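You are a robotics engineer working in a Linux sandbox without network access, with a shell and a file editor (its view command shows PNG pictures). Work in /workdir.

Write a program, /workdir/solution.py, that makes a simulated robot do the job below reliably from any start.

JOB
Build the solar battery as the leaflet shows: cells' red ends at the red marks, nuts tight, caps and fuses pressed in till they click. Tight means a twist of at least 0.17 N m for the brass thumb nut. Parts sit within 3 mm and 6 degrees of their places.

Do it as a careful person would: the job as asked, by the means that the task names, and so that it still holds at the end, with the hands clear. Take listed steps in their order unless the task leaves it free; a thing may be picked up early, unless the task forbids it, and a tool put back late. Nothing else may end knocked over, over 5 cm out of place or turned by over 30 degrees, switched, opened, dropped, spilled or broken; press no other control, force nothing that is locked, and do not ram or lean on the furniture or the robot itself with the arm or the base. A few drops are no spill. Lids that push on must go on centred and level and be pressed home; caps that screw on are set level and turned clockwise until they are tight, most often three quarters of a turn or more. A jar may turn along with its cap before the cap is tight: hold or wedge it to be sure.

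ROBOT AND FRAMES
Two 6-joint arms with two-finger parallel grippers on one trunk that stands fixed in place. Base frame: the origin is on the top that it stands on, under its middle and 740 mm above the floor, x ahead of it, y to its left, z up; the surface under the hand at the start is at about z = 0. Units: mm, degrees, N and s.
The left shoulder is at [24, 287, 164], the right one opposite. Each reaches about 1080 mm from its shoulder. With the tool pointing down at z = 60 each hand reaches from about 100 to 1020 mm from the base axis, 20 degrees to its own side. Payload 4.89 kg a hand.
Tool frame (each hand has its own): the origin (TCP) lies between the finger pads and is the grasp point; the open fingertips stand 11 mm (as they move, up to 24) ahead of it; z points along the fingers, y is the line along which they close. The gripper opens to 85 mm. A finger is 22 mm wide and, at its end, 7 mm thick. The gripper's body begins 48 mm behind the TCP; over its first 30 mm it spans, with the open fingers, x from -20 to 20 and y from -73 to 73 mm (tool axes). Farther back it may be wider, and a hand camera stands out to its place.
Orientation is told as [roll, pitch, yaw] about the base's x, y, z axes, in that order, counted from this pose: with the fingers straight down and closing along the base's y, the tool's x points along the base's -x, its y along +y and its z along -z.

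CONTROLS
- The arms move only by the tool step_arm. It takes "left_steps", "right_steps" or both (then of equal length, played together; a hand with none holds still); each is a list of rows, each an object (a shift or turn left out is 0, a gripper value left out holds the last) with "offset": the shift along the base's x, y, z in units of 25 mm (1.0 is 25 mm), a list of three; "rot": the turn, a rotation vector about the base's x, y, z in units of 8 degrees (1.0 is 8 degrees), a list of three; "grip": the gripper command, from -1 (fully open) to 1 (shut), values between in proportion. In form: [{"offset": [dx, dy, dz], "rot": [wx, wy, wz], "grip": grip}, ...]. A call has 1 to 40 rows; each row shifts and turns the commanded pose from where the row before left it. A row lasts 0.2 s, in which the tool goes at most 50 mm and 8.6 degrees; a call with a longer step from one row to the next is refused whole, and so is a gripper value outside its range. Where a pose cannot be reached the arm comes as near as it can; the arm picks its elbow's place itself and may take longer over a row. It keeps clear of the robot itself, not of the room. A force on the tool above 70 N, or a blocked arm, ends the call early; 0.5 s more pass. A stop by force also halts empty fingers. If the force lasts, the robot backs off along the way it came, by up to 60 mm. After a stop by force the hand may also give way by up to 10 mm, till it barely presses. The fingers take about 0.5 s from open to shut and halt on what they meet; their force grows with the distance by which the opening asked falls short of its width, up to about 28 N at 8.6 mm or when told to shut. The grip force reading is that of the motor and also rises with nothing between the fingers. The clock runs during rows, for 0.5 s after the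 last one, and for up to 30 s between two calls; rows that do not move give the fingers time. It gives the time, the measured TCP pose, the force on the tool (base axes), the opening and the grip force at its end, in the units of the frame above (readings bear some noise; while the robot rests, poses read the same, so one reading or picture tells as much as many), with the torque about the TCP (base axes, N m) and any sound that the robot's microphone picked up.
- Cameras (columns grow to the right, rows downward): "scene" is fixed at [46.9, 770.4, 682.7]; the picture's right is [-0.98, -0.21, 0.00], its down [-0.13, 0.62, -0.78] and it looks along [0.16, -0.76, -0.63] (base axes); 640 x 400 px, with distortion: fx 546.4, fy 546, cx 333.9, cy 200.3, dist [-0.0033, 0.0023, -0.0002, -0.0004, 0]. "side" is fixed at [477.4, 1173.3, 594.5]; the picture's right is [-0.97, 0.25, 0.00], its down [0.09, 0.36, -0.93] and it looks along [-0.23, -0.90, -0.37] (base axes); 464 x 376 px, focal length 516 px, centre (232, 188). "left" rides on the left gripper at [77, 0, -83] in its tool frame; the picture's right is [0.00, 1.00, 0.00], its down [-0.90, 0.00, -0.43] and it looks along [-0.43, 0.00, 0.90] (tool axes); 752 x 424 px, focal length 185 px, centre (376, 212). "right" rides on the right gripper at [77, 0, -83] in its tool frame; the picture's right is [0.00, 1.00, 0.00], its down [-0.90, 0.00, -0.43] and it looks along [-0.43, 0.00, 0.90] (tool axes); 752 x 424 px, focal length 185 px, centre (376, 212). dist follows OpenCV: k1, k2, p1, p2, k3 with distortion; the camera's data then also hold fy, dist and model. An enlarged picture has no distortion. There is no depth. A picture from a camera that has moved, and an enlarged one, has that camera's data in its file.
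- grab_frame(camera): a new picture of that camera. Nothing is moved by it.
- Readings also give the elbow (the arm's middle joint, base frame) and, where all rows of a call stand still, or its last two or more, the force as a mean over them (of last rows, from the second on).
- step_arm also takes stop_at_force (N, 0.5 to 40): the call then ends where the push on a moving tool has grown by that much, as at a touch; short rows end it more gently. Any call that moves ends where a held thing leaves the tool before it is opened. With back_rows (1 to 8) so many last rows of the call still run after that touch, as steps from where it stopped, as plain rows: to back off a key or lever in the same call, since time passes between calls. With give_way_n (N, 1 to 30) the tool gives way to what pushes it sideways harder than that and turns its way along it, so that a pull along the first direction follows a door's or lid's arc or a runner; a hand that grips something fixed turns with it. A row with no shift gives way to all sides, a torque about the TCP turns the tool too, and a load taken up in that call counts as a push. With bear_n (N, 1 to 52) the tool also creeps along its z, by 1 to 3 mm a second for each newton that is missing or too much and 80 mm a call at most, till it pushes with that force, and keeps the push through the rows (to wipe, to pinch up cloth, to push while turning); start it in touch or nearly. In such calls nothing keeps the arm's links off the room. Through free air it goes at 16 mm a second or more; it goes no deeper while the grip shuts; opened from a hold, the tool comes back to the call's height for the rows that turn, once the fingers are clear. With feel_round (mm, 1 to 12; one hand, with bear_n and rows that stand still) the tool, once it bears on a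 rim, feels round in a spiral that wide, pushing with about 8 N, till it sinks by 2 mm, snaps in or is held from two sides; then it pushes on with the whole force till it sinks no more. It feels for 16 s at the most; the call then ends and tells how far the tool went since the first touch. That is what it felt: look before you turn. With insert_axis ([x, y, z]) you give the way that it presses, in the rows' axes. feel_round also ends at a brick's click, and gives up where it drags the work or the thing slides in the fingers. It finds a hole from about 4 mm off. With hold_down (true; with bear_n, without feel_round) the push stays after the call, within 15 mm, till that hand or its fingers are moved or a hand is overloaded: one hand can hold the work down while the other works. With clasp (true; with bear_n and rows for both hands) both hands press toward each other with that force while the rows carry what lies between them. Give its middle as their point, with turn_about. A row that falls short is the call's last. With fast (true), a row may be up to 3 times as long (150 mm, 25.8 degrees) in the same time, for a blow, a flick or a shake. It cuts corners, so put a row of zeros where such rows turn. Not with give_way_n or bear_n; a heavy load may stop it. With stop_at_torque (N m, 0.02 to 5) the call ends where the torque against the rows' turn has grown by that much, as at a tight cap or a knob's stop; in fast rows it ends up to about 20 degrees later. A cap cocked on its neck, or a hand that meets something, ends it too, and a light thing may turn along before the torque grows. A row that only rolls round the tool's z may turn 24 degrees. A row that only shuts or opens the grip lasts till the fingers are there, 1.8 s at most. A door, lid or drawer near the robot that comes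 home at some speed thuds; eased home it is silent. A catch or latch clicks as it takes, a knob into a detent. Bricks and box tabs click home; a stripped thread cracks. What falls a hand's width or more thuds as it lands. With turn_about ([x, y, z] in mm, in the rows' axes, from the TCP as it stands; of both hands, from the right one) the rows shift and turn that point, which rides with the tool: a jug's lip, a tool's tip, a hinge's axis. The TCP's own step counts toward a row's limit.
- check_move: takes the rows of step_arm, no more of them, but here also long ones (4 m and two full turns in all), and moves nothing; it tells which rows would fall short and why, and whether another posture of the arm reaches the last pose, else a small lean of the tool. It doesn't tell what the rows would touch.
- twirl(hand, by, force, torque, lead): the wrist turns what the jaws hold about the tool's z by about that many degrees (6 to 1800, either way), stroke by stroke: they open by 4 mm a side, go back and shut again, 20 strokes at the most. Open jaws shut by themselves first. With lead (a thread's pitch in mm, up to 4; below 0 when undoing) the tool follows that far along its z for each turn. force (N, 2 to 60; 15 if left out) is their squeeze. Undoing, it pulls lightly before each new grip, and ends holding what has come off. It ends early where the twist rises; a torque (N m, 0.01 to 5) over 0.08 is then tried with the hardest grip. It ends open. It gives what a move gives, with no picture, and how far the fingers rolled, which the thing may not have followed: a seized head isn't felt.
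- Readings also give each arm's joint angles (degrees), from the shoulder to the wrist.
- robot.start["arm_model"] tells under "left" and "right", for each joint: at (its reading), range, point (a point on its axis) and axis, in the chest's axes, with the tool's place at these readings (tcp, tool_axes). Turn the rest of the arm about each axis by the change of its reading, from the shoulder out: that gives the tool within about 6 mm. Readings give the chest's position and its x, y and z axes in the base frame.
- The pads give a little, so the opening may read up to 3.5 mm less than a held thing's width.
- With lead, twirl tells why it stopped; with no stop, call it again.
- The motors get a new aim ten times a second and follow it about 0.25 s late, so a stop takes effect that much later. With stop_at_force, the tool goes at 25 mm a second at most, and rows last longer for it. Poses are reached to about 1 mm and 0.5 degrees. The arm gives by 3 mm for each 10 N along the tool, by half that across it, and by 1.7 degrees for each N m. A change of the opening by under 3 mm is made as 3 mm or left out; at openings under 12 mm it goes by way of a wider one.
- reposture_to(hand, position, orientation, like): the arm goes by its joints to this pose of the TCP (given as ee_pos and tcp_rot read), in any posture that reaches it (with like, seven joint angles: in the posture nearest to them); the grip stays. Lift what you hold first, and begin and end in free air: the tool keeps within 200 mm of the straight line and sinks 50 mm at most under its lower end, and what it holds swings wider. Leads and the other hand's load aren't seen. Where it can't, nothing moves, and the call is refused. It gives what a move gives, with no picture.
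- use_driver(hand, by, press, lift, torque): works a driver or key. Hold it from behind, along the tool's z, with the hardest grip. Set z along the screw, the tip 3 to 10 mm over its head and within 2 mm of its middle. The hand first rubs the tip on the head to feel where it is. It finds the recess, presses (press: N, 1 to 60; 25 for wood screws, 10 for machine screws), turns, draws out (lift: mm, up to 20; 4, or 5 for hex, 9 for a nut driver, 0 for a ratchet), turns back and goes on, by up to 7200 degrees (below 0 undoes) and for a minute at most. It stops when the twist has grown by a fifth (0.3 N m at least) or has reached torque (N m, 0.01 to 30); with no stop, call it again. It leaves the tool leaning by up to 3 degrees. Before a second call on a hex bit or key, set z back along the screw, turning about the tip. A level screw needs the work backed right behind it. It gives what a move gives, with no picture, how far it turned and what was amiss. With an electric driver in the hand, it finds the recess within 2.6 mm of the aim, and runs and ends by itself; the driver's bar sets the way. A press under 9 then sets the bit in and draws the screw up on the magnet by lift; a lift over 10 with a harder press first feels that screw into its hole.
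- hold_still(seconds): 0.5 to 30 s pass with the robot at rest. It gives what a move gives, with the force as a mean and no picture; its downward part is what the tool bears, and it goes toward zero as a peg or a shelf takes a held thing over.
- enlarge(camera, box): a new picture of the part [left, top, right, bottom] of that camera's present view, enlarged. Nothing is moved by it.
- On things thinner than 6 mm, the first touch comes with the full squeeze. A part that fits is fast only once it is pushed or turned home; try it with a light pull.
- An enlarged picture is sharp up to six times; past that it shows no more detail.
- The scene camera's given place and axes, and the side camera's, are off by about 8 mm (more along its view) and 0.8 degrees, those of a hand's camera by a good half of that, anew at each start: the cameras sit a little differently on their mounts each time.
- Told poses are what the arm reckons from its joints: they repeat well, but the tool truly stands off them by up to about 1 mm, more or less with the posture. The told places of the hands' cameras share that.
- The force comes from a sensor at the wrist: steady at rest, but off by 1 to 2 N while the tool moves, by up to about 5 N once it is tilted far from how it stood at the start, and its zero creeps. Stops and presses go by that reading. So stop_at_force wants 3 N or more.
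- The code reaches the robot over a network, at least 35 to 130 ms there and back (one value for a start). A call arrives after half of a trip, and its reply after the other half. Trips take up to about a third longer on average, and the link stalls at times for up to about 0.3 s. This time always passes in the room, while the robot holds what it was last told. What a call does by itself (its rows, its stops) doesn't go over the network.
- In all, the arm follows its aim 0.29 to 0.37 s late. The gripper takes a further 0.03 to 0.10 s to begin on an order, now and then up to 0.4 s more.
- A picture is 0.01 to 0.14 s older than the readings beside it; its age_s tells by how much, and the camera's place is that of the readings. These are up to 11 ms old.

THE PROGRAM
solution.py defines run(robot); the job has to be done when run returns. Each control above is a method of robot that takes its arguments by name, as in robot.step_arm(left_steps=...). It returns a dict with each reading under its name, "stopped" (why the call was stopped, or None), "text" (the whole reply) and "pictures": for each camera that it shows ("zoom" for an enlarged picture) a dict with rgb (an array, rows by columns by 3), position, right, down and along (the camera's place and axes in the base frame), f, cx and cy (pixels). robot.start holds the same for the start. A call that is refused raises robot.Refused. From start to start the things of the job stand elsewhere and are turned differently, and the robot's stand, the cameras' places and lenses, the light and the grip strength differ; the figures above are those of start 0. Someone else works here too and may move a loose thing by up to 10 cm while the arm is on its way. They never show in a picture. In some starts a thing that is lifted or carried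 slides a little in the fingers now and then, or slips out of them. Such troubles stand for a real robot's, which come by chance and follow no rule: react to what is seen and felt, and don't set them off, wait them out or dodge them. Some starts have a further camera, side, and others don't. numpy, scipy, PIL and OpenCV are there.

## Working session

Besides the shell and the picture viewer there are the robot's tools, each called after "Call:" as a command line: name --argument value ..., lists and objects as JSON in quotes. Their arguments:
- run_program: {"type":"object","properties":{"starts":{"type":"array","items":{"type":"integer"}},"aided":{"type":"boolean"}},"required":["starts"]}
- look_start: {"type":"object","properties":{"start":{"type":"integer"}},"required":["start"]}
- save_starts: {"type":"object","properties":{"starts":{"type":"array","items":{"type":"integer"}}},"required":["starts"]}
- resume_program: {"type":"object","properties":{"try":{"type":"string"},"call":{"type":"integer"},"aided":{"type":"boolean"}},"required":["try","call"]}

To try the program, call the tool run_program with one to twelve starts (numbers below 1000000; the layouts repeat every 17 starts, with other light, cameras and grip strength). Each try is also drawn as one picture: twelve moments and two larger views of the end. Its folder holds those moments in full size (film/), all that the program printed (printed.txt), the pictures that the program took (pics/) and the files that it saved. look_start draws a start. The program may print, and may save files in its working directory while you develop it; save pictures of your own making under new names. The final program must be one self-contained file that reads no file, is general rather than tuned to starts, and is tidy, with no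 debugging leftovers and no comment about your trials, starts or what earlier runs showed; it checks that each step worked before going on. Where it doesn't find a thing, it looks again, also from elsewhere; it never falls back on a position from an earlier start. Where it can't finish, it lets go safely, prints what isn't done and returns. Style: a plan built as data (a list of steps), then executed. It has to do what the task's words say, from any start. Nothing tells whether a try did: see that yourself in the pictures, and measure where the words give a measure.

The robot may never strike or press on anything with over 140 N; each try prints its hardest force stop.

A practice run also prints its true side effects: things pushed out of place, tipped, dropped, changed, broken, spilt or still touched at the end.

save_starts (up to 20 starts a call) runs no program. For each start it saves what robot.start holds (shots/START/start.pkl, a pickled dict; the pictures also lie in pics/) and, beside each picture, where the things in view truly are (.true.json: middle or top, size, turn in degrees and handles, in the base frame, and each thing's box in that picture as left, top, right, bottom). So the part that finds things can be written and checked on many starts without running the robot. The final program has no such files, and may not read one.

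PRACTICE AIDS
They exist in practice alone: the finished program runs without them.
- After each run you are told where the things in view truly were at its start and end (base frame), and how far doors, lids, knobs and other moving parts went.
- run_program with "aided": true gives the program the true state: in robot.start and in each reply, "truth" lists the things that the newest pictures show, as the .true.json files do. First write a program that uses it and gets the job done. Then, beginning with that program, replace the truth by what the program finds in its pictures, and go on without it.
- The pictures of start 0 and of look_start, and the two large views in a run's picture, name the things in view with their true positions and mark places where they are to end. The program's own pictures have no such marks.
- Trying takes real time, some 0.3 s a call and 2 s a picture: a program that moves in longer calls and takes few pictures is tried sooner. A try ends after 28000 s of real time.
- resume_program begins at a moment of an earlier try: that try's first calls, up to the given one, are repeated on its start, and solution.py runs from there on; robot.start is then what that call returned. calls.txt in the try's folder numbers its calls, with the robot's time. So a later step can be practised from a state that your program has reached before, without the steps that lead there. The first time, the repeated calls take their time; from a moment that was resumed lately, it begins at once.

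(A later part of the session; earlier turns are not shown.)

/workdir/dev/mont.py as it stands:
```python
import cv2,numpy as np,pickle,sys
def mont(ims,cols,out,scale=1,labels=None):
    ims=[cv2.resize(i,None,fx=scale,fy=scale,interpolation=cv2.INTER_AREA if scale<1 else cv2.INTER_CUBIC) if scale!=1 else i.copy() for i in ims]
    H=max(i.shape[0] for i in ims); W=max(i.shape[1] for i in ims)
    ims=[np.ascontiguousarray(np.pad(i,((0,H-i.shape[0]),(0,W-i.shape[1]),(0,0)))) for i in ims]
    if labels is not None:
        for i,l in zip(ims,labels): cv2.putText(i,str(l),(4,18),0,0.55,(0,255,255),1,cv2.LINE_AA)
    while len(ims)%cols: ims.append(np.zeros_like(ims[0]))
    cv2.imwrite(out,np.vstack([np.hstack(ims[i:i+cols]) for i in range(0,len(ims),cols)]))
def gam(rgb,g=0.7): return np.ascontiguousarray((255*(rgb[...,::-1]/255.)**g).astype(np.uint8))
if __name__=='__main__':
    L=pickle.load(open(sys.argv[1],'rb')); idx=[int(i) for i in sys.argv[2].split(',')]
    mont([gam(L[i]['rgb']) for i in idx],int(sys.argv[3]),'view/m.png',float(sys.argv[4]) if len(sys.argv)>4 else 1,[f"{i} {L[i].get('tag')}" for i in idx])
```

View /workdir/view/m.png

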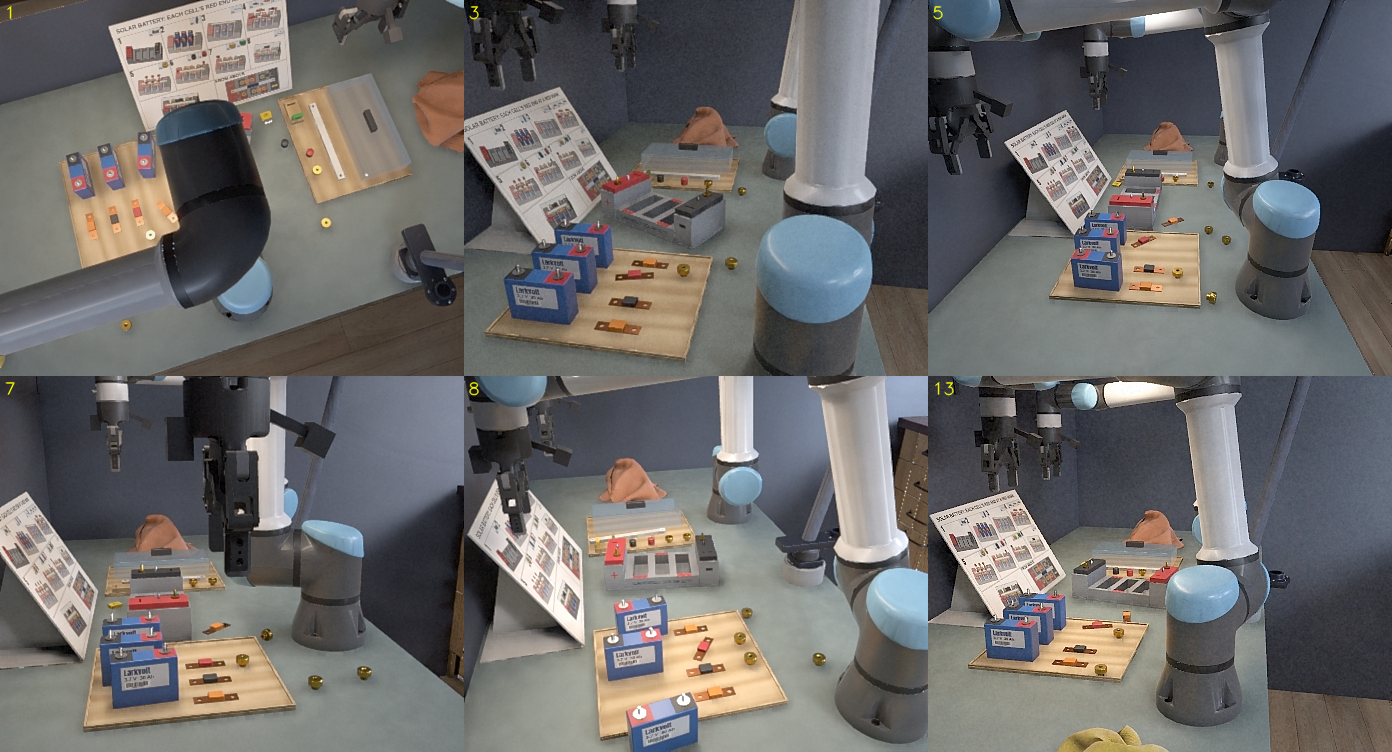

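```bash
cd /workdir; mkdir -p dev/src; cat > dev/src/00_head.py <<'E'
"""Builds the solar battery: cells, clamp bar, busbars, thumb nuts, caps, fuses and guard.

Lengths are in mm, angles in degrees, poses are 4 x 4 matrices in the robot's base frame.
Parts are found by fitting solid models to the pictures of the two hand cameras.
"""
import itertools
from dataclasses import dataclass, field

import cv2
import numpy as np
from scipy.spatial.transform import Rotation

X, Y, Z = np.eye(3)
TOOL_DOWN = np.diag([-1.0, 1.0, -1.0, 1.0])


class Trouble(Exception):
    """An attempt went wrong in a way that a fresh look and another attempt may mend."""


# ---------------------------------------------------------------- geometry

def pose(position=(0, 0, 0), rotation=None):
    result = np.eye(4)
    result[:3, 3] = position
    if rotation is not None:
        result[:3, :3] = rotation
    return result


def shift(x=0.0, y=0.0, z=0.0):
    return pose((x, y, z))


def turn(axis, degrees):
    return pose(rotation=cv2.Rodrigues(np.radians(degrees) * np.asarray(axis, float))[0])


def inverse(frame):
    return pose(-frame[:3, 3] @ frame[:3, :3], frame[:3, :3].T)


def apply(frame, points):
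    return np.asarray(points, float) @ frame[:3, :3].T + frame[:3, 3]


def moved(frame, step):
    """The frame shifted by step[:3] and turned about its own origin by the rotation vector step[3:]."""
    return pose(frame[:3, 3] + step[:3], turn(step[3:], 1)[:3, :3] @ frame[:3, :3])


def step_between(start, end):
    rotation = Rotation.from_matrix(end[:3, :3] @ start[:3, :3].T)
    return np.r_[end[:3, 3] - start[:3, 3], rotation.as_rotvec(degrees=True)]


def norm(vectors):
    return np.linalg.norm(vectors, axis=-1)


def unit(vectors):
    return vectors / np.maximum(norm(vectors), 1e-9)[..., None]


def angle_between(a, b):
    return np.degrees(np.arccos(np.clip(np.sum(unit(a) * unit(b), axis=-1), -1, 1)))

E
cat > dev/src/20_arm.py <<'E'
# ---------------------------------------------------------------- arms

class Arm:
    """One arm: its kinematics in the elbow-up posture, its readings and its moves."""

    def __init__(self, robot, name):
        self.robot, self.name = robot, name
        self.side = 1 if name == "left" else -1
        model, chest = robot.start["arm_model"][name], np.array(robot.start["chest position"])
        joints, across = np.array(model["point"]) + chest, np.array(model["axis"][1])
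        flat = joints - np.outer((joints - joints[0]) @ across, across)
        self.root = joints[0]
        self.shoulder_offset = abs((joints[1] - joints[0]) @ across)
        self.wrist_offset = abs((joints[6] - joints[0]) @ across)
        self.upper_arm, self.forearm = norm(flat[3] - flat[1]), norm(flat[4] - flat[3])
        self.wrist_link = norm(joints[6] - joints[5])
        self.tool_length = norm(model["tcp"] + chest - joints[6])
        self.reply = robot.start
        self.aim = self.pose
        self.mount = inverse(self.pose) @ camera_frame(robot.start["pictures"][name])
        self.focal = robot.start["pictures"][name]["f"]
        self.picture_size = np.array(robot.start["pictures"][name]["rgb"].shape[1::-1])

    def reading(self, key):
        return self.reply[f"{self.name}_{key}"]

    @property
    def pose(self):
        rotation = Rotation.from_euler("xyz", self.reading("tcp_rot"), degrees=True).as_matrix()
        return pose(self.reading("ee_pos"), rotation) @ TOOL_DOWN

    @property
    def width(self):
        return self.reading("gripper_width")

    def posture(self, tools):
        """For tool poses (n, 4, 4): the angles (swing, pitch, lean, roll), the links' corners and what is in reach."""
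        along = tools[:, :3, 2]
        wrist = tools[:, :3, 3] - self.tool_length * along
        out = wrist - self.root
        radius = norm(out[:, :2])
        swing = np.arctan2(out[:, 1], out[:, 0]) + self.side * np.arcsin(np.minimum(self.wrist_offset / radius, 1))
        ahead = np.c_[np.cos(swing), np.sin(swing), 0 * swing]
        across = np.cross(Z, ahead)
        link = unit(np.cross(along, across))
        pitch = np.arctan2(link[:, 2], np.sum(link * ahead, 1))
        lean = np.arcsin(np.clip(np.sum(along * across, 1), -1, 1))
        back = -tools[:, :3, 0]
        roll = np.arctan2(np.sum(back * np.cross(link, along), 1), np.sum(back * link, 1))
        knuckle = wrist - self.wrist_link * link
        reach, rise = np.sum((knuckle - self.root) * ahead, 1), knuckle[:, 2] - self.root[2]
        span = np.hypot(reach, rise)
        spread = (self.upper_arm ** 2 + span ** 2 - self.forearm ** 2) / (2 * self.upper_arm * span)
        slope = np.arctan2(rise, reach) + np.arccos(np.clip(spread, -1, 1))
        elbow = self.root + self.upper_arm * (np.cos(slope)[:, None] * ahead + np.sin(slope)[:, None] * Z)
        offset = -self.side * across
        corners = np.stack([self.root * [1, 1, 0] + 0 * wrist, self.root + 0 * wrist,
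                            self.root + self.shoulder_offset * offset, elbow + self.shoulder_offset * offset, elbow,
                            knuckle - self.wrist_offset * offset, knuckle, wrist,
                            wrist + (self.tool_length - 110) * along], 1)
        angles = np.degrees(np.c_[swing, pitch, lean, roll])
        in_reach = ((radius > self.wrist_offset + 25) & (span > 150) & (span < self.upper_arm + self.forearm - 12)
                    & (abs(angles) < [160, 80, 70, 166]).all(1))
        return angles, corners, in_reach

    def path(self, start, end, count=12):
        """Tool poses from start to end that swing round the arm's axis and keep the wrist within its range."""
        angles = self.posture(np.array([start, end]))[0]
        places = [apply(turn(Z, -swing), tool[:3, 3] - self.root) for tool, swing in zip((start, end), angles[:, 0])]
        tools = []
        for share in np.linspace(0, 1, count + 1)[1:]:
            swing, pitch, lean, roll = angles[0] + share * (angles[1] - angles[0])
            place = places[0] + share * (places[1] - places[0])
            tools.append(shift(*self.root) @ turn(Z, swing) @ shift(*place)
                         @ turn(Y, -pitch) @ turn(X, lean) @ turn(Z, roll) @ TOOL_DOWN)
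        return tools

    def rows(self, tools, pace, twist):
        rows, last = [], self.aim
        for tool in tools:
            step = step_between(last, tool)
            count = max(1, int(np.ceil(max(norm(step[:3]) / pace, norm(step[3:]) / twist))))
            rows += [{"offset": list(step[:3] / count / 25), "rot": list(step[3:] / count / 8)} for _ in range(count)]
            last = tool
        return rows

    def can_follow(self, tools):
        reply = self.robot.check_move(**{f"{self.name}_steps": self.rows(tools, 1000, 90)})
        return "fall short" not in reply["text"]

    def call(self, rows, **options):
        self.reply = self.robot.step_arm(**{f"{self.name}_steps": rows}, **options)

    def follow(self, tools, pace=45, opening=None, **options):
        """Moves through the poses; tells whether the last one was reached without a stop."""
        rows = self.rows(tools, pace, 8.2)
        if opening is not None:
            rows[0]["grip"] = float(np.clip(1 - 2 * opening / 85, -1, 1))
        for first in range(0, len(rows), 40):
            self.call(rows[first:first + 40], **options)
            if self.reply["stopped"] or "out of reach" in self.reply["text"]:
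                self.aim = self.pose
                return False
        self.aim = tools[-1]
        miss = step_between(self.aim, self.pose)
        if norm(miss[:3]) < 4:
            self.aim = moved(self.aim, 0.3 * miss)
        return True

E
cat > dev/surv1.py <<'E'
import pickle,time
def camera_frame(p): return pose(p['position'],np.array([p['right'],p['down'],p['along']]).T)
def run(robot):
    arms={n:Arm(robot,n) for n in('left','right')}; log=[]; t0=time.time()
    def snap(a,P,k,tag):
        C=a.pose@a.mount; q=apply(inverse(C),P); c=a.picture_size/2+a.focal*q[:2]/q[2]; half=a.picture_size/2/k
        c=np.clip(c,half,a.picture_size-half); r=robot.enlarge(camera=a.name,box=[int(round(v)) for v in np.r_[c-half,c+half]])
        z=dict(r['pictures']['zoom']); z.update(tag=tag,hand=a.name,tool=a.pose,read={k:v for k,v in a.reply.items() if k not in('pictures','text','truth')},truth=r.get('truth')); log.append(z)
    def go(a,T):
        ok=a.follow(a.path(a.aim,T,6))
        if not ok: print('short',a.name,T[:3,3],a.reply['text'][:200])
    L,R=arms['left'],arms['right']
    view=lambda y,yaw=0: shift(370,y,340)@turn(Z,yaw)@turn(Y,0)@TOOL_DOWN
    go(R,view(-520))
    for a,ys in((L,(660,400,140)),(R,(-130,-400))):
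        if a is R: go(L,view(600))
        for y in ys:
            go(a,view(y))
            for x in(170,400): snap(a,[x,y,0],2.5,f'{a.name} {x} {y}')
    pickle.dump(log,open('log.pkl','wb')); print('real',round(time.time()-t0),'robot',R.reply['clock'],time.strftime('%H:%M:%S'))
E
cat dev/src/00_head.py dev/src/20_arm.py dev/surv1.py > solution.py
python3 - <<'E'
import pickle,numpy as np
exec(open('/workdir/solution.py').read())
class Rb: pass
for s in (0,1,7):
    rb=Rb(); rb.start=pickle.load(open(f'/workdir/shots/{s}/start.pkl','rb'))
    for n in('left','right'):
        a=Arm(rb,n); an,c,ok=a.posture(a.pose[None]); print(an.round(1),a.reading('joint angles'),c[0,3].round(),c[0,4].round(),a.reading('elbow'),ok)
        T=shift(300,200,100)@turn(Z,50)@turn(Y,20)@turn(X,-30)@TOOL_DOWN; print(abs(a.path(a.pose,T)[-1]-T).max(), a.mount[:3,3].round(1))
print(a.upper_arm,a.forearm,a.shoulder_offset,a.wrist_offset,a.wrist_link,a.tool_length)
E
```

```text
[[-14.9   0.    0.   15. ]] [14.9, 6.1, 0.0, 93.0, 99.1, 90.0, 15.0] [ 58. 278. 588.] [ 93. 411. 588.] [102.1, 401.9, 587.2] [ True]
2.842170943040401e-14 [ 77.9  -1.1 -82.8]
[[-12.1   0.1  -0.1  12.2]] [-12.1, -3.6, 0.0, 91.3, 87.8, 90.1, -12.1] [  30. -273.  585.] [   1. -407.  585.] [34.9, -407.8, 587.9] [ True]
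1.1368683772161603e-13 [ 76.4  -0.1 -83.8]
[[ 88.5   0.   -0.1 -88.6]] [-88.5, 2.4, 0.0, 95.6, 98.1, 89.9, -88.6] [198. 421. 589.] [ 60. 425. 589.] [67.0, 438.2, 588.9] [ True]
5.684341886080802e-14 [ 77.   -1.5 -82.6]
[[ 34.3   0.    0.  -34.3]] [34.3, 13.7, 0.0, 79.6, 93.3, 90.0, 34.3] [  49. -261.  581.] [ 126. -375.  581.] [140.0, -357.0, 577.1] [ True]
1.1102230246251565e-16 [ 76.8  -0.1 -83.6]
[[ 72.3   0.1  -0.1 -72.3]] [-72.3, 6.1, 0.0, 90.0, 96.1, 90.0, -72.3] [200. 406. 588.] [ 69. 448. 588.] [79.9, 461.0, 586.9] [ True]
2.220446049250313e-16 [ 75.5  -0.9 -82.8]
[[ 34.3   0.    0.  -34.3]] [34.3, 13.7, 0.0, 77.8, 91.6, 90.0, 34.3] [  46. -263.  582.] [ 123. -377.  582.] [139.0, -357.0, 577.0] [ True]
1.1102230246251565e-16 [ 77.    0.3 -83.5]
425.0232658901033 392.0315675560289 138.01986 134.03299999999996 141.36382139713118 142.10003518648406
```

```bash
cd /workdir; python3 - <<'E'
s=open('dev/src/20_arm.py').read()
s=s.replace('''        self.wrist_link = norm(joints[6] - joints[5])
        self.tool_length = norm(model["tcp"] + chest - joints[6])
''','''        self.wrist_link = abs((joints[6] - joints[5]) @ model["axis"][5])
        self.tool_length = abs((model["tcp"] + chest - joints[5]) @ model["axis"][6])
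''')
open('dev/src/20_arm.py','w').write(s)
E
cat dev/src/00_head.py dev/src/20_arm.py dev/surv1.py > solution.py
python3 - <<'E'
import pickle,numpy as np
exec(open('/workdir/solution.py').read())
class Rb: pass
for s in (0,1):
    rb=Rb(); rb.start=pickle.load(open(f'/workdir/shots/{s}/start.pkl','rb'))
    for n in('left','right'):
        a=Arm(rb,n); an,c,ok=a.posture(a.pose[None]); print(an.round(1),c[0,4].round(),a.reading('elbow'),ok)
print(a.upper_arm,a.forearm,a.shoulder_offset,a.wrist_offset,a.wrist_link,a.tool_length)
E
```

```text
[[-14.9   0.    0.   15. ]] [104. 408. 587.] [102.1, 401.9, 587.2] [ True]
[[-12.    0.1  -0.1  12.1]] [  34. -414.  588.] [34.9, -407.8, 587.9] [ True]
[[ 88.5   0.   -0.1 -88.6]] [ 61. 438. 589.] [67.0, 438.2, 588.9] [ True]
[[ 34.3   0.    0.  -34.3]] [ 144. -363.  577.] [140.0, -357.0, 577.1] [ True]
425.05881729966364 392.05707440619295 138.04098000000002 134.03441 99.97017000000002 242.08348
```

Call:
run_program --starts '[1,3,5,7]' --aided true

```text
start 1: the program ran to its end; ended at 22 s after 17 calls; force stops 0; side effects: none; picture: runs/009_start1/film.png
truly, at the start (base frame, mm): battery base middle [373.0, 371.0, 51.0], turned 156.0 degrees; blue battery cell middle [450.0, 725.0, 52.0], turned -90.0 degrees; blue battery cell middle [450.0, 645.0, 52.0], turned -90.0 degrees; blue battery cell middle [454.0, 551.0, 52.0], turned -104.0 degrees; red busbar middle [325.0, 615.0, 11.0], turned 0.0 degrees; orange busbar middle [325.0, 735.0, 11.0], turned 0.0 degrees; orange busbar middle [306.0, 543.0, 11.0], turned 26.0 degrees; black busbar middle [325.0, 675.0, 11.0], turned 0.0 degrees; white clamp bar middle [365.0, 85.0, 11.0], turned 0.0 degrees; clear terminal guard middle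 [365.0, -25.0, 41.0], turned 0.0 degrees; brass thumb nut middle [64.0, 706.0, 9.0], turned 64.0 degrees; brass thumb nut middle [140.0, 698.0, 9.0], turned 36.0 degrees; brass thumb nut middle [255.0, 596.0, 15.0], turned -18.0 degrees; brass thumb nut middle [152.0, 550.0, 9.0], turned 17.0 degrees; brass thumb nut middle [154.0, 166.0, 9.0], turned -50.0 degrees; brass thumb nut middle [292.0, 140.0, 15.0], turned 90.0 degrees
truly, at the end (base frame, mm): battery base middle [373.0, 371.0, 51.0], turned 156.0 degrees; blue battery cell middle [450.0, 725.0, 52.0], turned -90.0 degrees; blue battery cell middle [450.0, 645.0, 52.0], turned -90.0 degrees; blue battery cell middle [454.0, 551.0, 52.0], turned -104.0 degrees; red busbar middle [325.0, 615.0, 11.0], turned 0.0 degrees; orange busbar middle [325.0, 735.0, 11.0], turned 0.0 degrees; orange busbar middle [306.0, 543.0, 11.0], turned 26.0 degrees; black busbar middle [325.0, 675.0, 11.0], turned 0.0 degrees; white clamp bar middle [365.0, 85.0, 11.0], turned 0.0 degrees; clear terminal guard middle [365.0, -25.0, 41.0], turned 0.0 degrees; brass thumb nut middle [64.0, 706.0, 9.0], turned 64.0 degrees; brass thumb nut middle [140.0, 698.0, 9.0], turned 36.0 degrees; brass thumb nut middle [255.0, 596.0, 15.0], turned -18.0 degrees; brass thumb nut middle [152.0, 550.0, 9.0], turned 17.0 degrees; brass thumb nut middle [154.0, 166.0, 9.0], turned -50.0 degrees; brass thumb nut middle [292.0, 140.0, 15.0], turned 90.0 degrees
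short right [ 370. -520.  340.] clock: 4.4
left_ee_pos: [207.9, 922.8, 292.6]
left_tcp_rot: [0.0, -0.1, -0.1]
left_ft_force: [-0.7, 0.7, 0.1]
left_ft_torque: [-0.1, -0.1, 0.01]
left_gripper_width: 85.2
left_grip_force: 0.1
left_join
real 25 robot 21.5 09:04:19

start 3: the program ran to its end; ended at 21 s after 17 calls; force stops 0; side effects: none; picture: runs/009_start3/film.png
truly, at the start (base frame, mm): battery base middle [349.0, -32.0, 51.0], turned 153.0 degrees; blue battery cell middle [450.0, 325.0, 52.0], turned -90.0 degrees; blue battery cell middle [450.0, 245.0, 52.0], turned -90.0 degrees; blue battery cell middle [450.0, 165.0, 52.0], turned -90.0 degrees; red busbar middle [342.0, 198.0, 11.0], turned 16.0 degrees; orange busbar middle [325.0, 335.0, 11.0], turned 0.0 degrees; orange busbar middle [325.0, 155.0, 11.0], turned 0.0 degrees; black busbar middle [325.0, 275.0, 11.0], turned 0.0 degrees; white clamp bar middle [365.0, -315.0, 11.0], turned 0.0 degrees; clear terminal guard middle [365.0, -425.0, 41.0], turned 0.0 degrees; brass thumb nut middle [54.0, 278.0, 9.0], turned 120.0 degrees; brass thumb nut middle [110.0, 255.0, 9.0], turned -79.0 degrees; brass thumb nut middle [172.0, 131.0, 9.0], turned 13.0 degrees; brass thumb nut middle [255.0, 178.0, 15.0], turned -77.0 degrees; brass thumb nut middle [181.0, -224.0, 9.0], turned 158.0 degrees; brass thumb nut middle [275.0, -251.0, 15.0], turned 154.0 degrees
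truly, at the end (base frame, mm): battery base middle [349.0, -32.0, 51.0], turned 153.0 degrees; blue battery cell middle [450.0, 325.0, 52.0], turned -90.0 degrees; blue battery cell middle [450.0, 245.0, 52.0], turned -90.0 degrees; blue battery cell middle [450.0, 165.0, 52.0], turned -90.0 degrees; red busbar middle [342.0, 198.0, 11.0], turned 16.0 degrees; orange busbar middle [325.0, 335.0, 11.0], turned 0.0 degrees; orange busbar middle [325.0, 155.0, 11.0], turned 0.0 degrees; black busbar middle [325.0, 275.0, 11.0], turned 0.0 degrees; white clamp bar middle [365.0, -315.0, 11.0], turned 0.0 degrees; clear terminal guard middle [365.0, -425.0, 41.0], turned 0.0 degrees; brass thumb nut middle [172.0, 131.0, 9.0], turned 13.0 degrees; brass thumb nut middle [255.0, 178.0, 15.0], turned -77.0 degrees; brass thumb nut middle [181.0, -224.0, 9.0], turned 158.0 degrees; brass thumb nut middle [275.0, -251.0, 15.0], turned 154.0 degrees; red post cap middle [344.0, -260.0, 16.0], turned 90.0 degrees; green fuse middle [448.0, -260.0, 23.0], turned -90.0 degrees
real 25 robot 21.0 09:04:18

start 5: the program ran to its end; ended at 21 s after 17 calls; force stops 0; side effects: none; picture: runs/009_start5/film.png
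truly, at the start (base frame, mm): battery base middle [399.0, 55.0, 51.0], turned -91.0 degrees; blue battery cell middle [427.0, 433.0, 52.0], turned 87.0 degrees; blue battery cell middle [450.0, 345.0, 52.0], turned -90.0 degrees; blue battery cell middle [450.0, 265.0, 52.0], turned -90.0 degrees; red busbar middle [354.0, 259.0, 11.0], turned -135.0 degrees; orange busbar middle [325.0, 435.0, 11.0], turned 0.0 degrees; orange busbar middle [284.0, 140.0, 5.0], turned -142.0 degrees; black busbar middle [325.0, 375.0, 11.0], turned 0.0 degrees; white clamp bar middle [365.0, -215.0, 11.0], turned 0.0 degrees; clear terminal guard middle [365.0, -325.0, 41.0], turned 0.0 degrees; brass thumb nut middle [188.0, 458.0, 11.0], turned 74.0 degrees; brass thumb nut middle [259.0, 393.0, 15.0], turned 147.0 degrees; brass thumb nut middle [139.0, 240.0, 9.0], turned 16.0 degrees; brass thumb nut middle [182.0, 193.0, 9.0], turned -173.0 degrees; brass thumb nut middle [163.0, -127.0, 9.0], turned 67.0 degrees; brass thumb nut middle [292.0, -160.0, 15.0], turned 90.0 degrees
truly, at the end (base frame, mm): battery base middle [399.0, 55.0, 51.0], turned -91.0 degrees; blue battery cell middle [427.0, 433.0, 52.0], turned 87.0 degrees; blue battery cell middle [450.0, 345.0, 52.0], turned -90.0 degrees; blue battery cell middle [450.0, 265.0, 52.0], turned -90.0 degrees; red busbar middle [354.0, 259.0, 11.0], turned -135.0 degrees; orange busbar middle [325.0, 435.0, 11.0], turned 0.0 degrees; orange busbar middle [284.0, 140.0, 5.0], turned -142.0 degrees; black busbar middle [325.0, 375.0, 11.0], turned 0.0 degrees; white clamp bar middle [365.0, -215.0, 11.0], turned 0.0 degrees; clear terminal guard middle [365.0, -325.0, 41.0], turned 0.0 degrees; brass thumb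 nut middle [188.0, 458.0, 11.0], turned 74.0 degrees; brass thumb nut middle [259.0, 393.0, 15.0], turned 147.0 degrees; brass thumb nut middle [139.0, 240.0, 9.0], turned 16.0 degrees; brass thumb nut middle [182.0, 193.0, 9.0], turned -173.0 degrees; brass thumb nut middle [163.0, -127.0, 9.0], turned 67.0 degrees; brass thumb nut middle [292.0, -160.0, 15.0], turned 90.0 degrees
real 24 robot 20.7 09:04:18

start 7: the program ran to its end; ended at 20 s after 17 calls; force stops 0; side effects: none; picture: runs/009_start7/film.png
truly, at the start (base frame, mm): battery base middle [394.0, 256.0, 51.0], turned -91.0 degrees; blue battery cell middle [432.0, 616.0, 52.0], turned -86.0 degrees; blue battery cell middle [450.0, 545.0, 52.0], turned -90.0 degrees; blue battery cell middle [450.0, 465.0, 52.0], turned -90.0 degrees; red busbar middle [325.0, 515.0, 11.0], turned 0.0 degrees; orange busbar middle [325.0, 635.0, 11.0], turned 0.0 degrees; orange busbar middle [276.0, 335.0, 5.0], turned -143.0 degrees; black busbar middle [325.0, 575.0, 11.0], turned 0.0 degrees; white clamp bar middle [365.0, -15.0, 11.0], turned 0.0 degrees; clear terminal guard middle [365.0, -125.0, 41.0], turned 0.0 degrees; brass thumb nut middle [67.0, 605.0, 9.0], turned -108.0 degrees; brass thumb nut middle [159.0, 621.0, 9.0], turned 60.0 degrees; brass thumb nut middle [261.0, 530.0, 15.0], turned -64.0 degrees; brass thumb nut middle [190.0, 415.0, 11.0], turned 122.0 degrees; brass thumb nut middle [240.0, 40.0, 15.0], turned 90.0 degrees; brass thumb nut middle [292.0, 40.0, 15.0], turned 90.0 degrees
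truly, at the end (base frame, mm): battery base middle [394.0, 256.0, 51.0], turned -91.0 degrees; blue battery cell middle [432.0, 616.0, 52.0], turned -86.0 degrees; blue battery cell middle [450.0, 545.0, 52.0], turned -90.0 degrees; blue battery cell middle [450.0, 465.0, 52.0], turned -90.0 degrees; red busbar middle [325.0, 515.0, 11.0], turned 0.0 degrees; orange busbar middle [325.0, 635.0, 11.0], turned 0.0 degrees; orange busbar middle [276.0, 335.0, 5.0], turned -143.0 degrees; black busbar middle [325.0, 575.0, 11.0], turned 0.0 degrees; white clamp bar middle [365.0, -15.0, 11.0], turned 0.0 degrees; clear terminal guard middle [365.0, -125.0, 41.0], turned 0.0 degrees; brass thumb nut middle [67.0, 605.0, 9.0], turned -108.0 degrees; brass thumb nut middle [159.0, 621.0, 9.0], turned 60.0 degrees; brass thumb nut middle [261.0, 530.0, 15.0], turned -64.0 degrees; brass thumb nut middle [190.0, 415.0, 11.0], turned 122.0 degrees; brass thumb nut middle [240.0, 40.0, 15.0], turned 90.0 degrees; brass thumb nut middle [292.0, 40.0, 15.0], turned 90.0 degrees
real 23 robot 19.8 09:04:17
```

```bash
ls /workdir/runs
```

```text
002_start0
003_start12
004_start12
005_start12
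006_start12
007_start12
008_start12
009_start1
009_start3
009_start5
009_start7
```

```bash
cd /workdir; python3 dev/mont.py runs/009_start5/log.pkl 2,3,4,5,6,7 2
```

```text
(no output)
```

View /workdir/view/m.png

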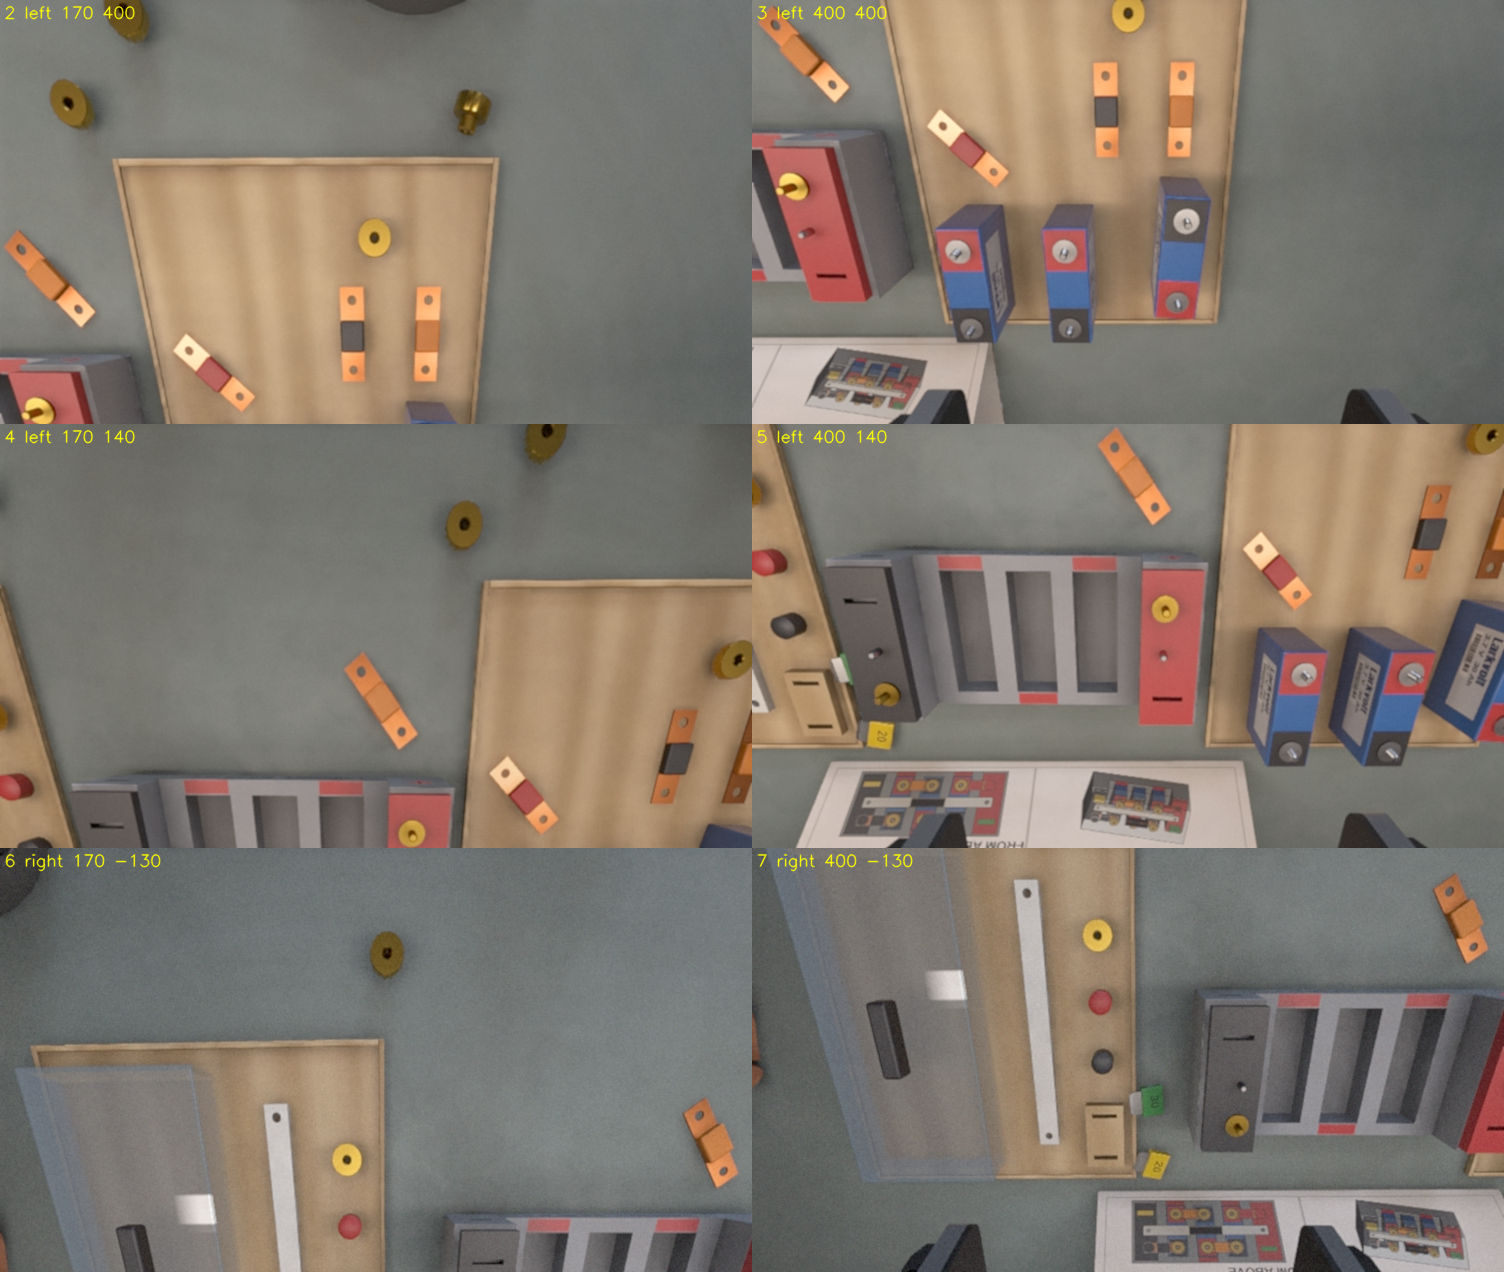

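```bash
cd /workdir; cat runs/009_start1/calls.txt | head -5; python3 - <<'E'
import pickle
L=pickle.load(open('/workdir/runs/009_start1/log.pkl','rb'))
for z in L[::2]: print(z['tag'],z['read']['right_ee_pos'],z['read']['right_tcp_rot'],z['read']['right_joint angles'],z['read']['left_ee_pos'])
E
```

```text
1 4.4 s step_arm
2 7.5 s step_arm
3 7.5 s enlarge
4 7.6 s enlarge
5 9.9 s step_arm
left 170 660 [450.5, -426.8, 333.5] [0.6, -0.3, 0.7] [-21.5, -17.3, 0.0, 106.5, 89.2, 89.3, -22.2] [370.4, 659.8, 340.2]
left 170 400 [450.5, -426.8, 333.5] [0.6, -0.3, 0.7] [-21.5, -17.3, 0.0, 106.5, 89.2, 89.3, -22.2] [370.1, 400.0, 340.2]
left 170 140 [450.6, -426.8, 333.5] [0.6, -0.3, 0.7] [-21.5, -17.3, 0.0, 106.5, 89.2, 89.3, -22.2] [369.7, 139.8, 340.4]
right 170 -130 [369.5, -130.1, 339.3] [0.0, -0.3, 0.1] [24.8, -12.3, 0.0, 102.0, 90.0, 90.2, 24.8] [369.8, 600.6, 340.0]
right 170 -400 [369.6, -400.5, 339.4] [0.3, -0.3, 0.1] [-22.4, -29.7, 0.0, 112.7, 83.1, 89.6, -22.4] [370.0, 600.5, 340.0]
```

View /workdir/runs/009_start1/film.png

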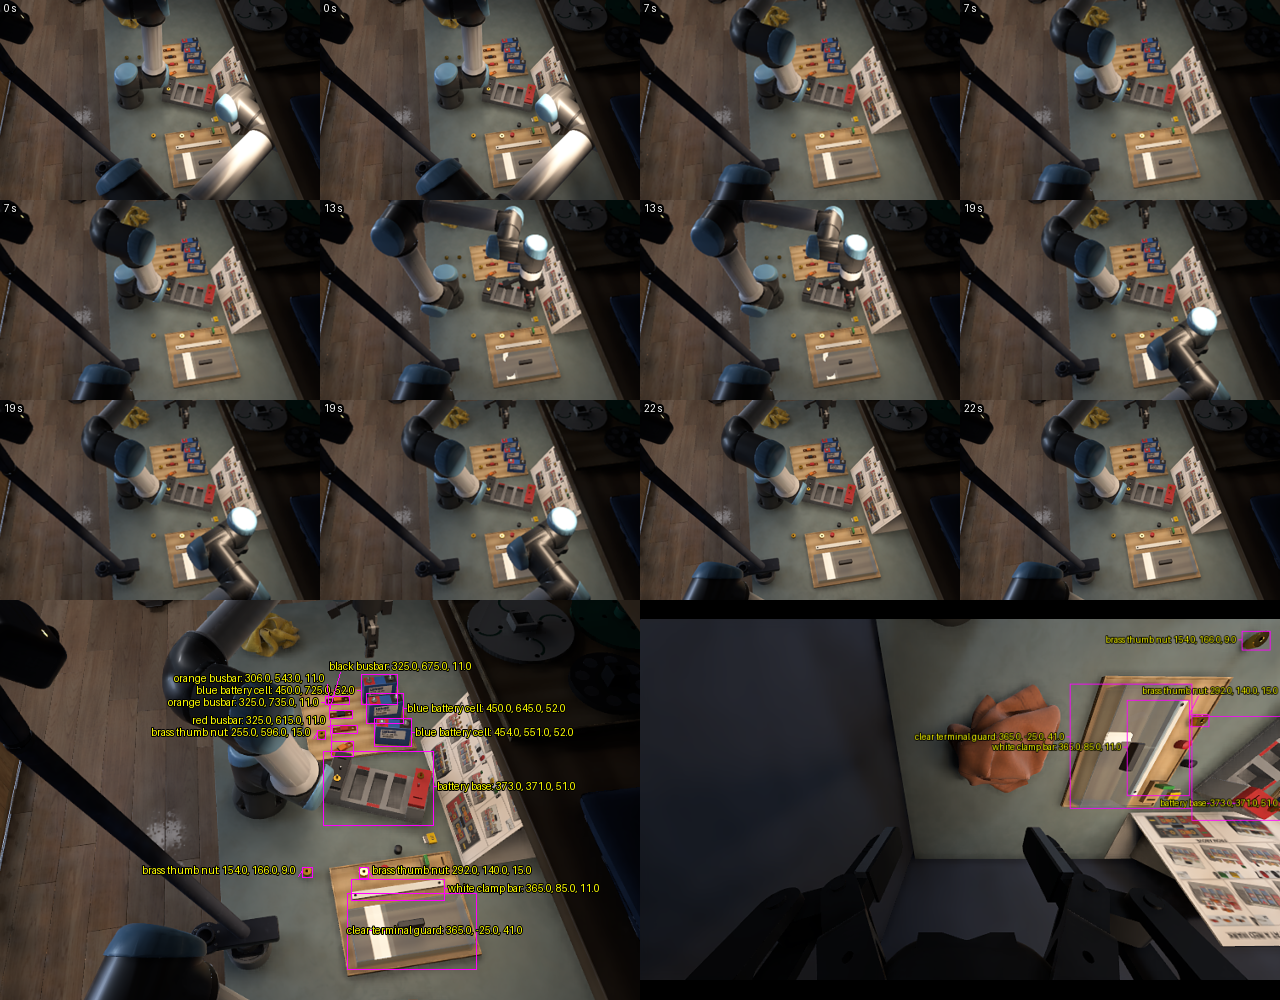

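```bash
cd /workdir
cat > dev/scan.py <<'E'
import pickle,time,re
def camera_frame(p): return pose(p['position'],np.array([p['right'],p['down'],p['along']]).T)
def run(robot):
    L,R=Arm(robot,'left'),Arm(robot,'right'); out=[]
    R.follow(R.path(R.aim,shift(430,-560,330)@TOOL_DOWN,4))
    rng=np.random.default_rng(int(abs(robot.start['left_ee_pos'][1])))
    n=0
    while n<330:
        r=rng.uniform(90,330); a=rng.uniform(-60,60); z=rng.choice([30,120,200]); tilt=rng.choice([0,0,0,15,30,45]); yaw=rng.uniform(-180,180)
        T=shift(60,420,0)@turn(Z,a)@shift(r,0,z)@turn(Z,yaw)@turn(X if rng.random()<.3 else Y,tilt*rng.choice([-1,1]))@TOOL_DOWN
        an,c,ok=L.posture(T[None])
        if not ok[0] or norm(c[0,7,:2]-[60,420])>420: continue
        n+=1; rows=L.rows(L.path(L.aim,T,5),1000,90)
        t=robot.check_move(left_steps=rows)['text']; out.append((T,len(rows),t))
    pickle.dump(out,open('scan.pkl','wb'))
E
cat dev/src/00_head.py dev/src/20_arm.py dev/scan.py > solution.py
```

```text
(no output)
```

Call:
run_program --starts '[0,2]'

```text
start 0: the program ran to its end; ended at 46 s after 331 calls; force stops 0; side effects: none; picture: runs/010_start0/film.png
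truly, at the start (base frame, mm): battery base middle [342.0, -47.0, 51.0], turned -96.0 degrees; blue battery cell middle [435.0, 349.0, 52.0], turned 86.0 degrees; blue battery cell middle [450.0, 245.0, 52.0], turned -90.0 degrees; blue battery cell middle [450.0, 165.0, 52.0], turned -90.0 degrees; red busbar middle [325.0, 215.0, 11.0], turned 0.0 degrees; orange busbar middle [325.0, 335.0, 11.0], turned 0.0 degrees; orange busbar middle [337.0, 154.0, 11.0], turned 6.0 degrees; black busbar middle [325.0, 275.0, 11.0], turned 0.0 degrees; white clamp bar middle [365.0, -315.0, 11.0], turned 0.0 degrees; clear terminal guard middle [365.0, -425.0, 41.0], turned 0.0 degrees; brass thumb nut middle [260.0, 326.0, 15.0], turned -39.0 degrees; brass thumb nut middle [70.0, 267.0, 9.0], turned 64.0 degrees; brass thumb nut middle [111.0, 156.0, 9.0], turned -176.0 degrees; brass thumb nut middle [122.0, 37.0, 9.0], turned 62.0 degrees; brass thumb nut middle [152.0, -227.0, 9.0], turned -120.0 degrees; brass thumb nut middle [292.0, -260.0, 15.0], turned 90.0 degrees
truly, at the end (base frame, mm): battery base middle [342.0, -47.0, 51.0], turned -96.0 degrees; blue battery cell middle [435.0, 349.0, 52.0], turned 86.0 degrees; blue battery cell middle [450.0, 245.0, 52.0], turned -90.0 degrees; blue battery cell middle [450.0, 165.0, 52.0], turned -90.0 degrees; red busbar middle [325.0, 215.0, 11.0], turned 0.0 degrees; orange busbar middle [325.0, 335.0, 11.0], turned 0.0 degrees; orange busbar middle [337.0, 154.0, 11.0], turned 6.0 degrees; black busbar middle [325.0, 275.0, 11.0], turned 0.0 degrees; white clamp bar middle [365.0, -315.0, 11.0], turned 0.0 degrees; clear terminal guard middle [365.0, -425.0, 41.0], turned 0.0 degrees; brass thumb nut middle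 [260.0, 326.0, 15.0], turned -39.0 degrees; brass thumb nut middle [70.0, 267.0, 9.0], turned 64.0 degrees; brass thumb nut middle [111.0, 156.0, 9.0], turned -176.0 degrees; brass thumb nut middle [122.0, 37.0, 9.0], turned 62.0 degrees; brass thumb nut middle [152.0, -227.0, 9.0], turned -120.0 degrees; brass thumb nut middle [292.0, -260.0, 15.0], turned 90.0 degrees

start 2: the program ran to its end; ended at 51 s after 331 calls; force stops 0; side effects: none; picture: runs/010_start2/film.png
truly, at the start (base frame, mm): battery base middle [338.0, -74.0, 51.0], turned 0.0 degrees; blue battery cell middle [450.0, 325.0, 52.0], turned -90.0 degrees; blue battery cell middle [464.0, 247.0, 52.0], turned 83.0 degrees; blue battery cell middle [450.0, 165.0, 52.0], turned -90.0 degrees; red busbar middle [325.0, 215.0, 11.0], turned 0.0 degrees; orange busbar middle [325.0, 335.0, 11.0], turned 0.0 degrees; orange busbar middle [325.0, 155.0, 11.0], turned 0.0 degrees; black busbar middle [325.0, 275.0, 11.0], turned 0.0 degrees; white clamp bar middle [365.0, -315.0, 11.0], turned 0.0 degrees; clear terminal guard middle [365.0, -425.0, 41.0], turned 0.0 degrees; brass thumb nut middle [225.0, 367.0, 15.0], turned -46.0 degrees; brass thumb nut middle [202.0, 290.0, 10.0], turned -113.0 degrees; brass thumb nut middle [132.0, 246.0, 9.0], turned 130.0 degrees; brass thumb nut middle [153.0, 154.0, 9.0], turned -124.0 degrees; brass thumb nut middle [240.0, -260.0, 15.0], turned 90.0 degrees; brass thumb nut middle [278.0, -281.0, 15.0], turned 180.0 degrees
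truly, at the end (base frame, mm): battery base middle [338.0, -74.0, 51.0], turned 0.0 degrees; blue battery cell middle [450.0, 325.0, 52.0], turned -90.0 degrees; blue battery cell middle [464.0, 247.0, 52.0], turned 83.0 degrees; blue battery cell middle [450.0, 165.0, 52.0], turned -90.0 degrees; red busbar middle [325.0, 215.0, 11.0], turned 0.0 degrees; orange busbar middle [325.0, 335.0, 11.0], turned 0.0 degrees; orange busbar middle [325.0, 155.0, 11.0], turned 0.0 degrees; black busbar middle [325.0, 275.0, 11.0], turned 0.0 degrees; white clamp bar middle [365.0, -315.0, 11.0], turned 0.0 degrees; clear terminal guard middle [365.0, -425.0, 41.0], turned 0.0 degrees; brass thumb nut middle [225.0, 367.0, 15.0], turned -46.0 degrees; brass thumb nut middle [202.0, 290.0, 10.0], turned -113.0 degrees; brass thumb nut middle [132.0, 246.0, 9.0], turned 130.0 degrees; brass thumb nut middle [153.0, 154.0, 9.0], turned -124.0 degrees; brass thumb nut middle [240.0, -260.0, 15.0], turned 90.0 degrees; brass thumb nut middle [278.0, -281.0, 15.0], turned 180.0 degrees
```

```bash
cd /workdir; python3 - <<'E'
import pickle,numpy as np,re,glob,collections
exec(open('/workdir/solution.py').read())
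class Rb: pass
rb=Rb(); rb.start=pickle.load(open(f'/workdir/shots/0/start.pkl','rb')); a=Arm(rb,'left')
out=sum([pickle.load(open(f,'rb')) for f in glob.glob('runs/*/scan.pkl')],[])
print(collections.Counter(re.sub(r'[-\d.]+','N',t)[:260] for T,n,t in out).most_common(8))
import matplotlib
E
```

```text
[('every row is in reach', 528), ("left hand would fall short: row N (row N: the arm would meet the robot's body; short by N mm and N degrees; no clear posture reaches the last pose from here; it does with the tool turned by [N, N, N] degrees about the base axes)", 105), ("left hand would fall short: row N (row N: the arm would meet the robot's body; short by N mm and N degrees; no clear posture reaches the last pose from here)", 20), ("left hand would fall short: row N, N (row N: the arm would meet the robot's body; short by N mm and N degrees; no clear posture reaches the last pose from here)", 6), ("left hand would fall short: row N, N (row N: the arm would meet the robot's body; short by N mm and N degrees; no clear posture reaches the last pose from here; it does with the tool turned by [N, N, N] degrees about the base axes)", 1)]Traceback (most recent call last):
  File "<stdin>", line 7, in <module>
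ModuleNotFoundError: No module named 'matplotlib'
```

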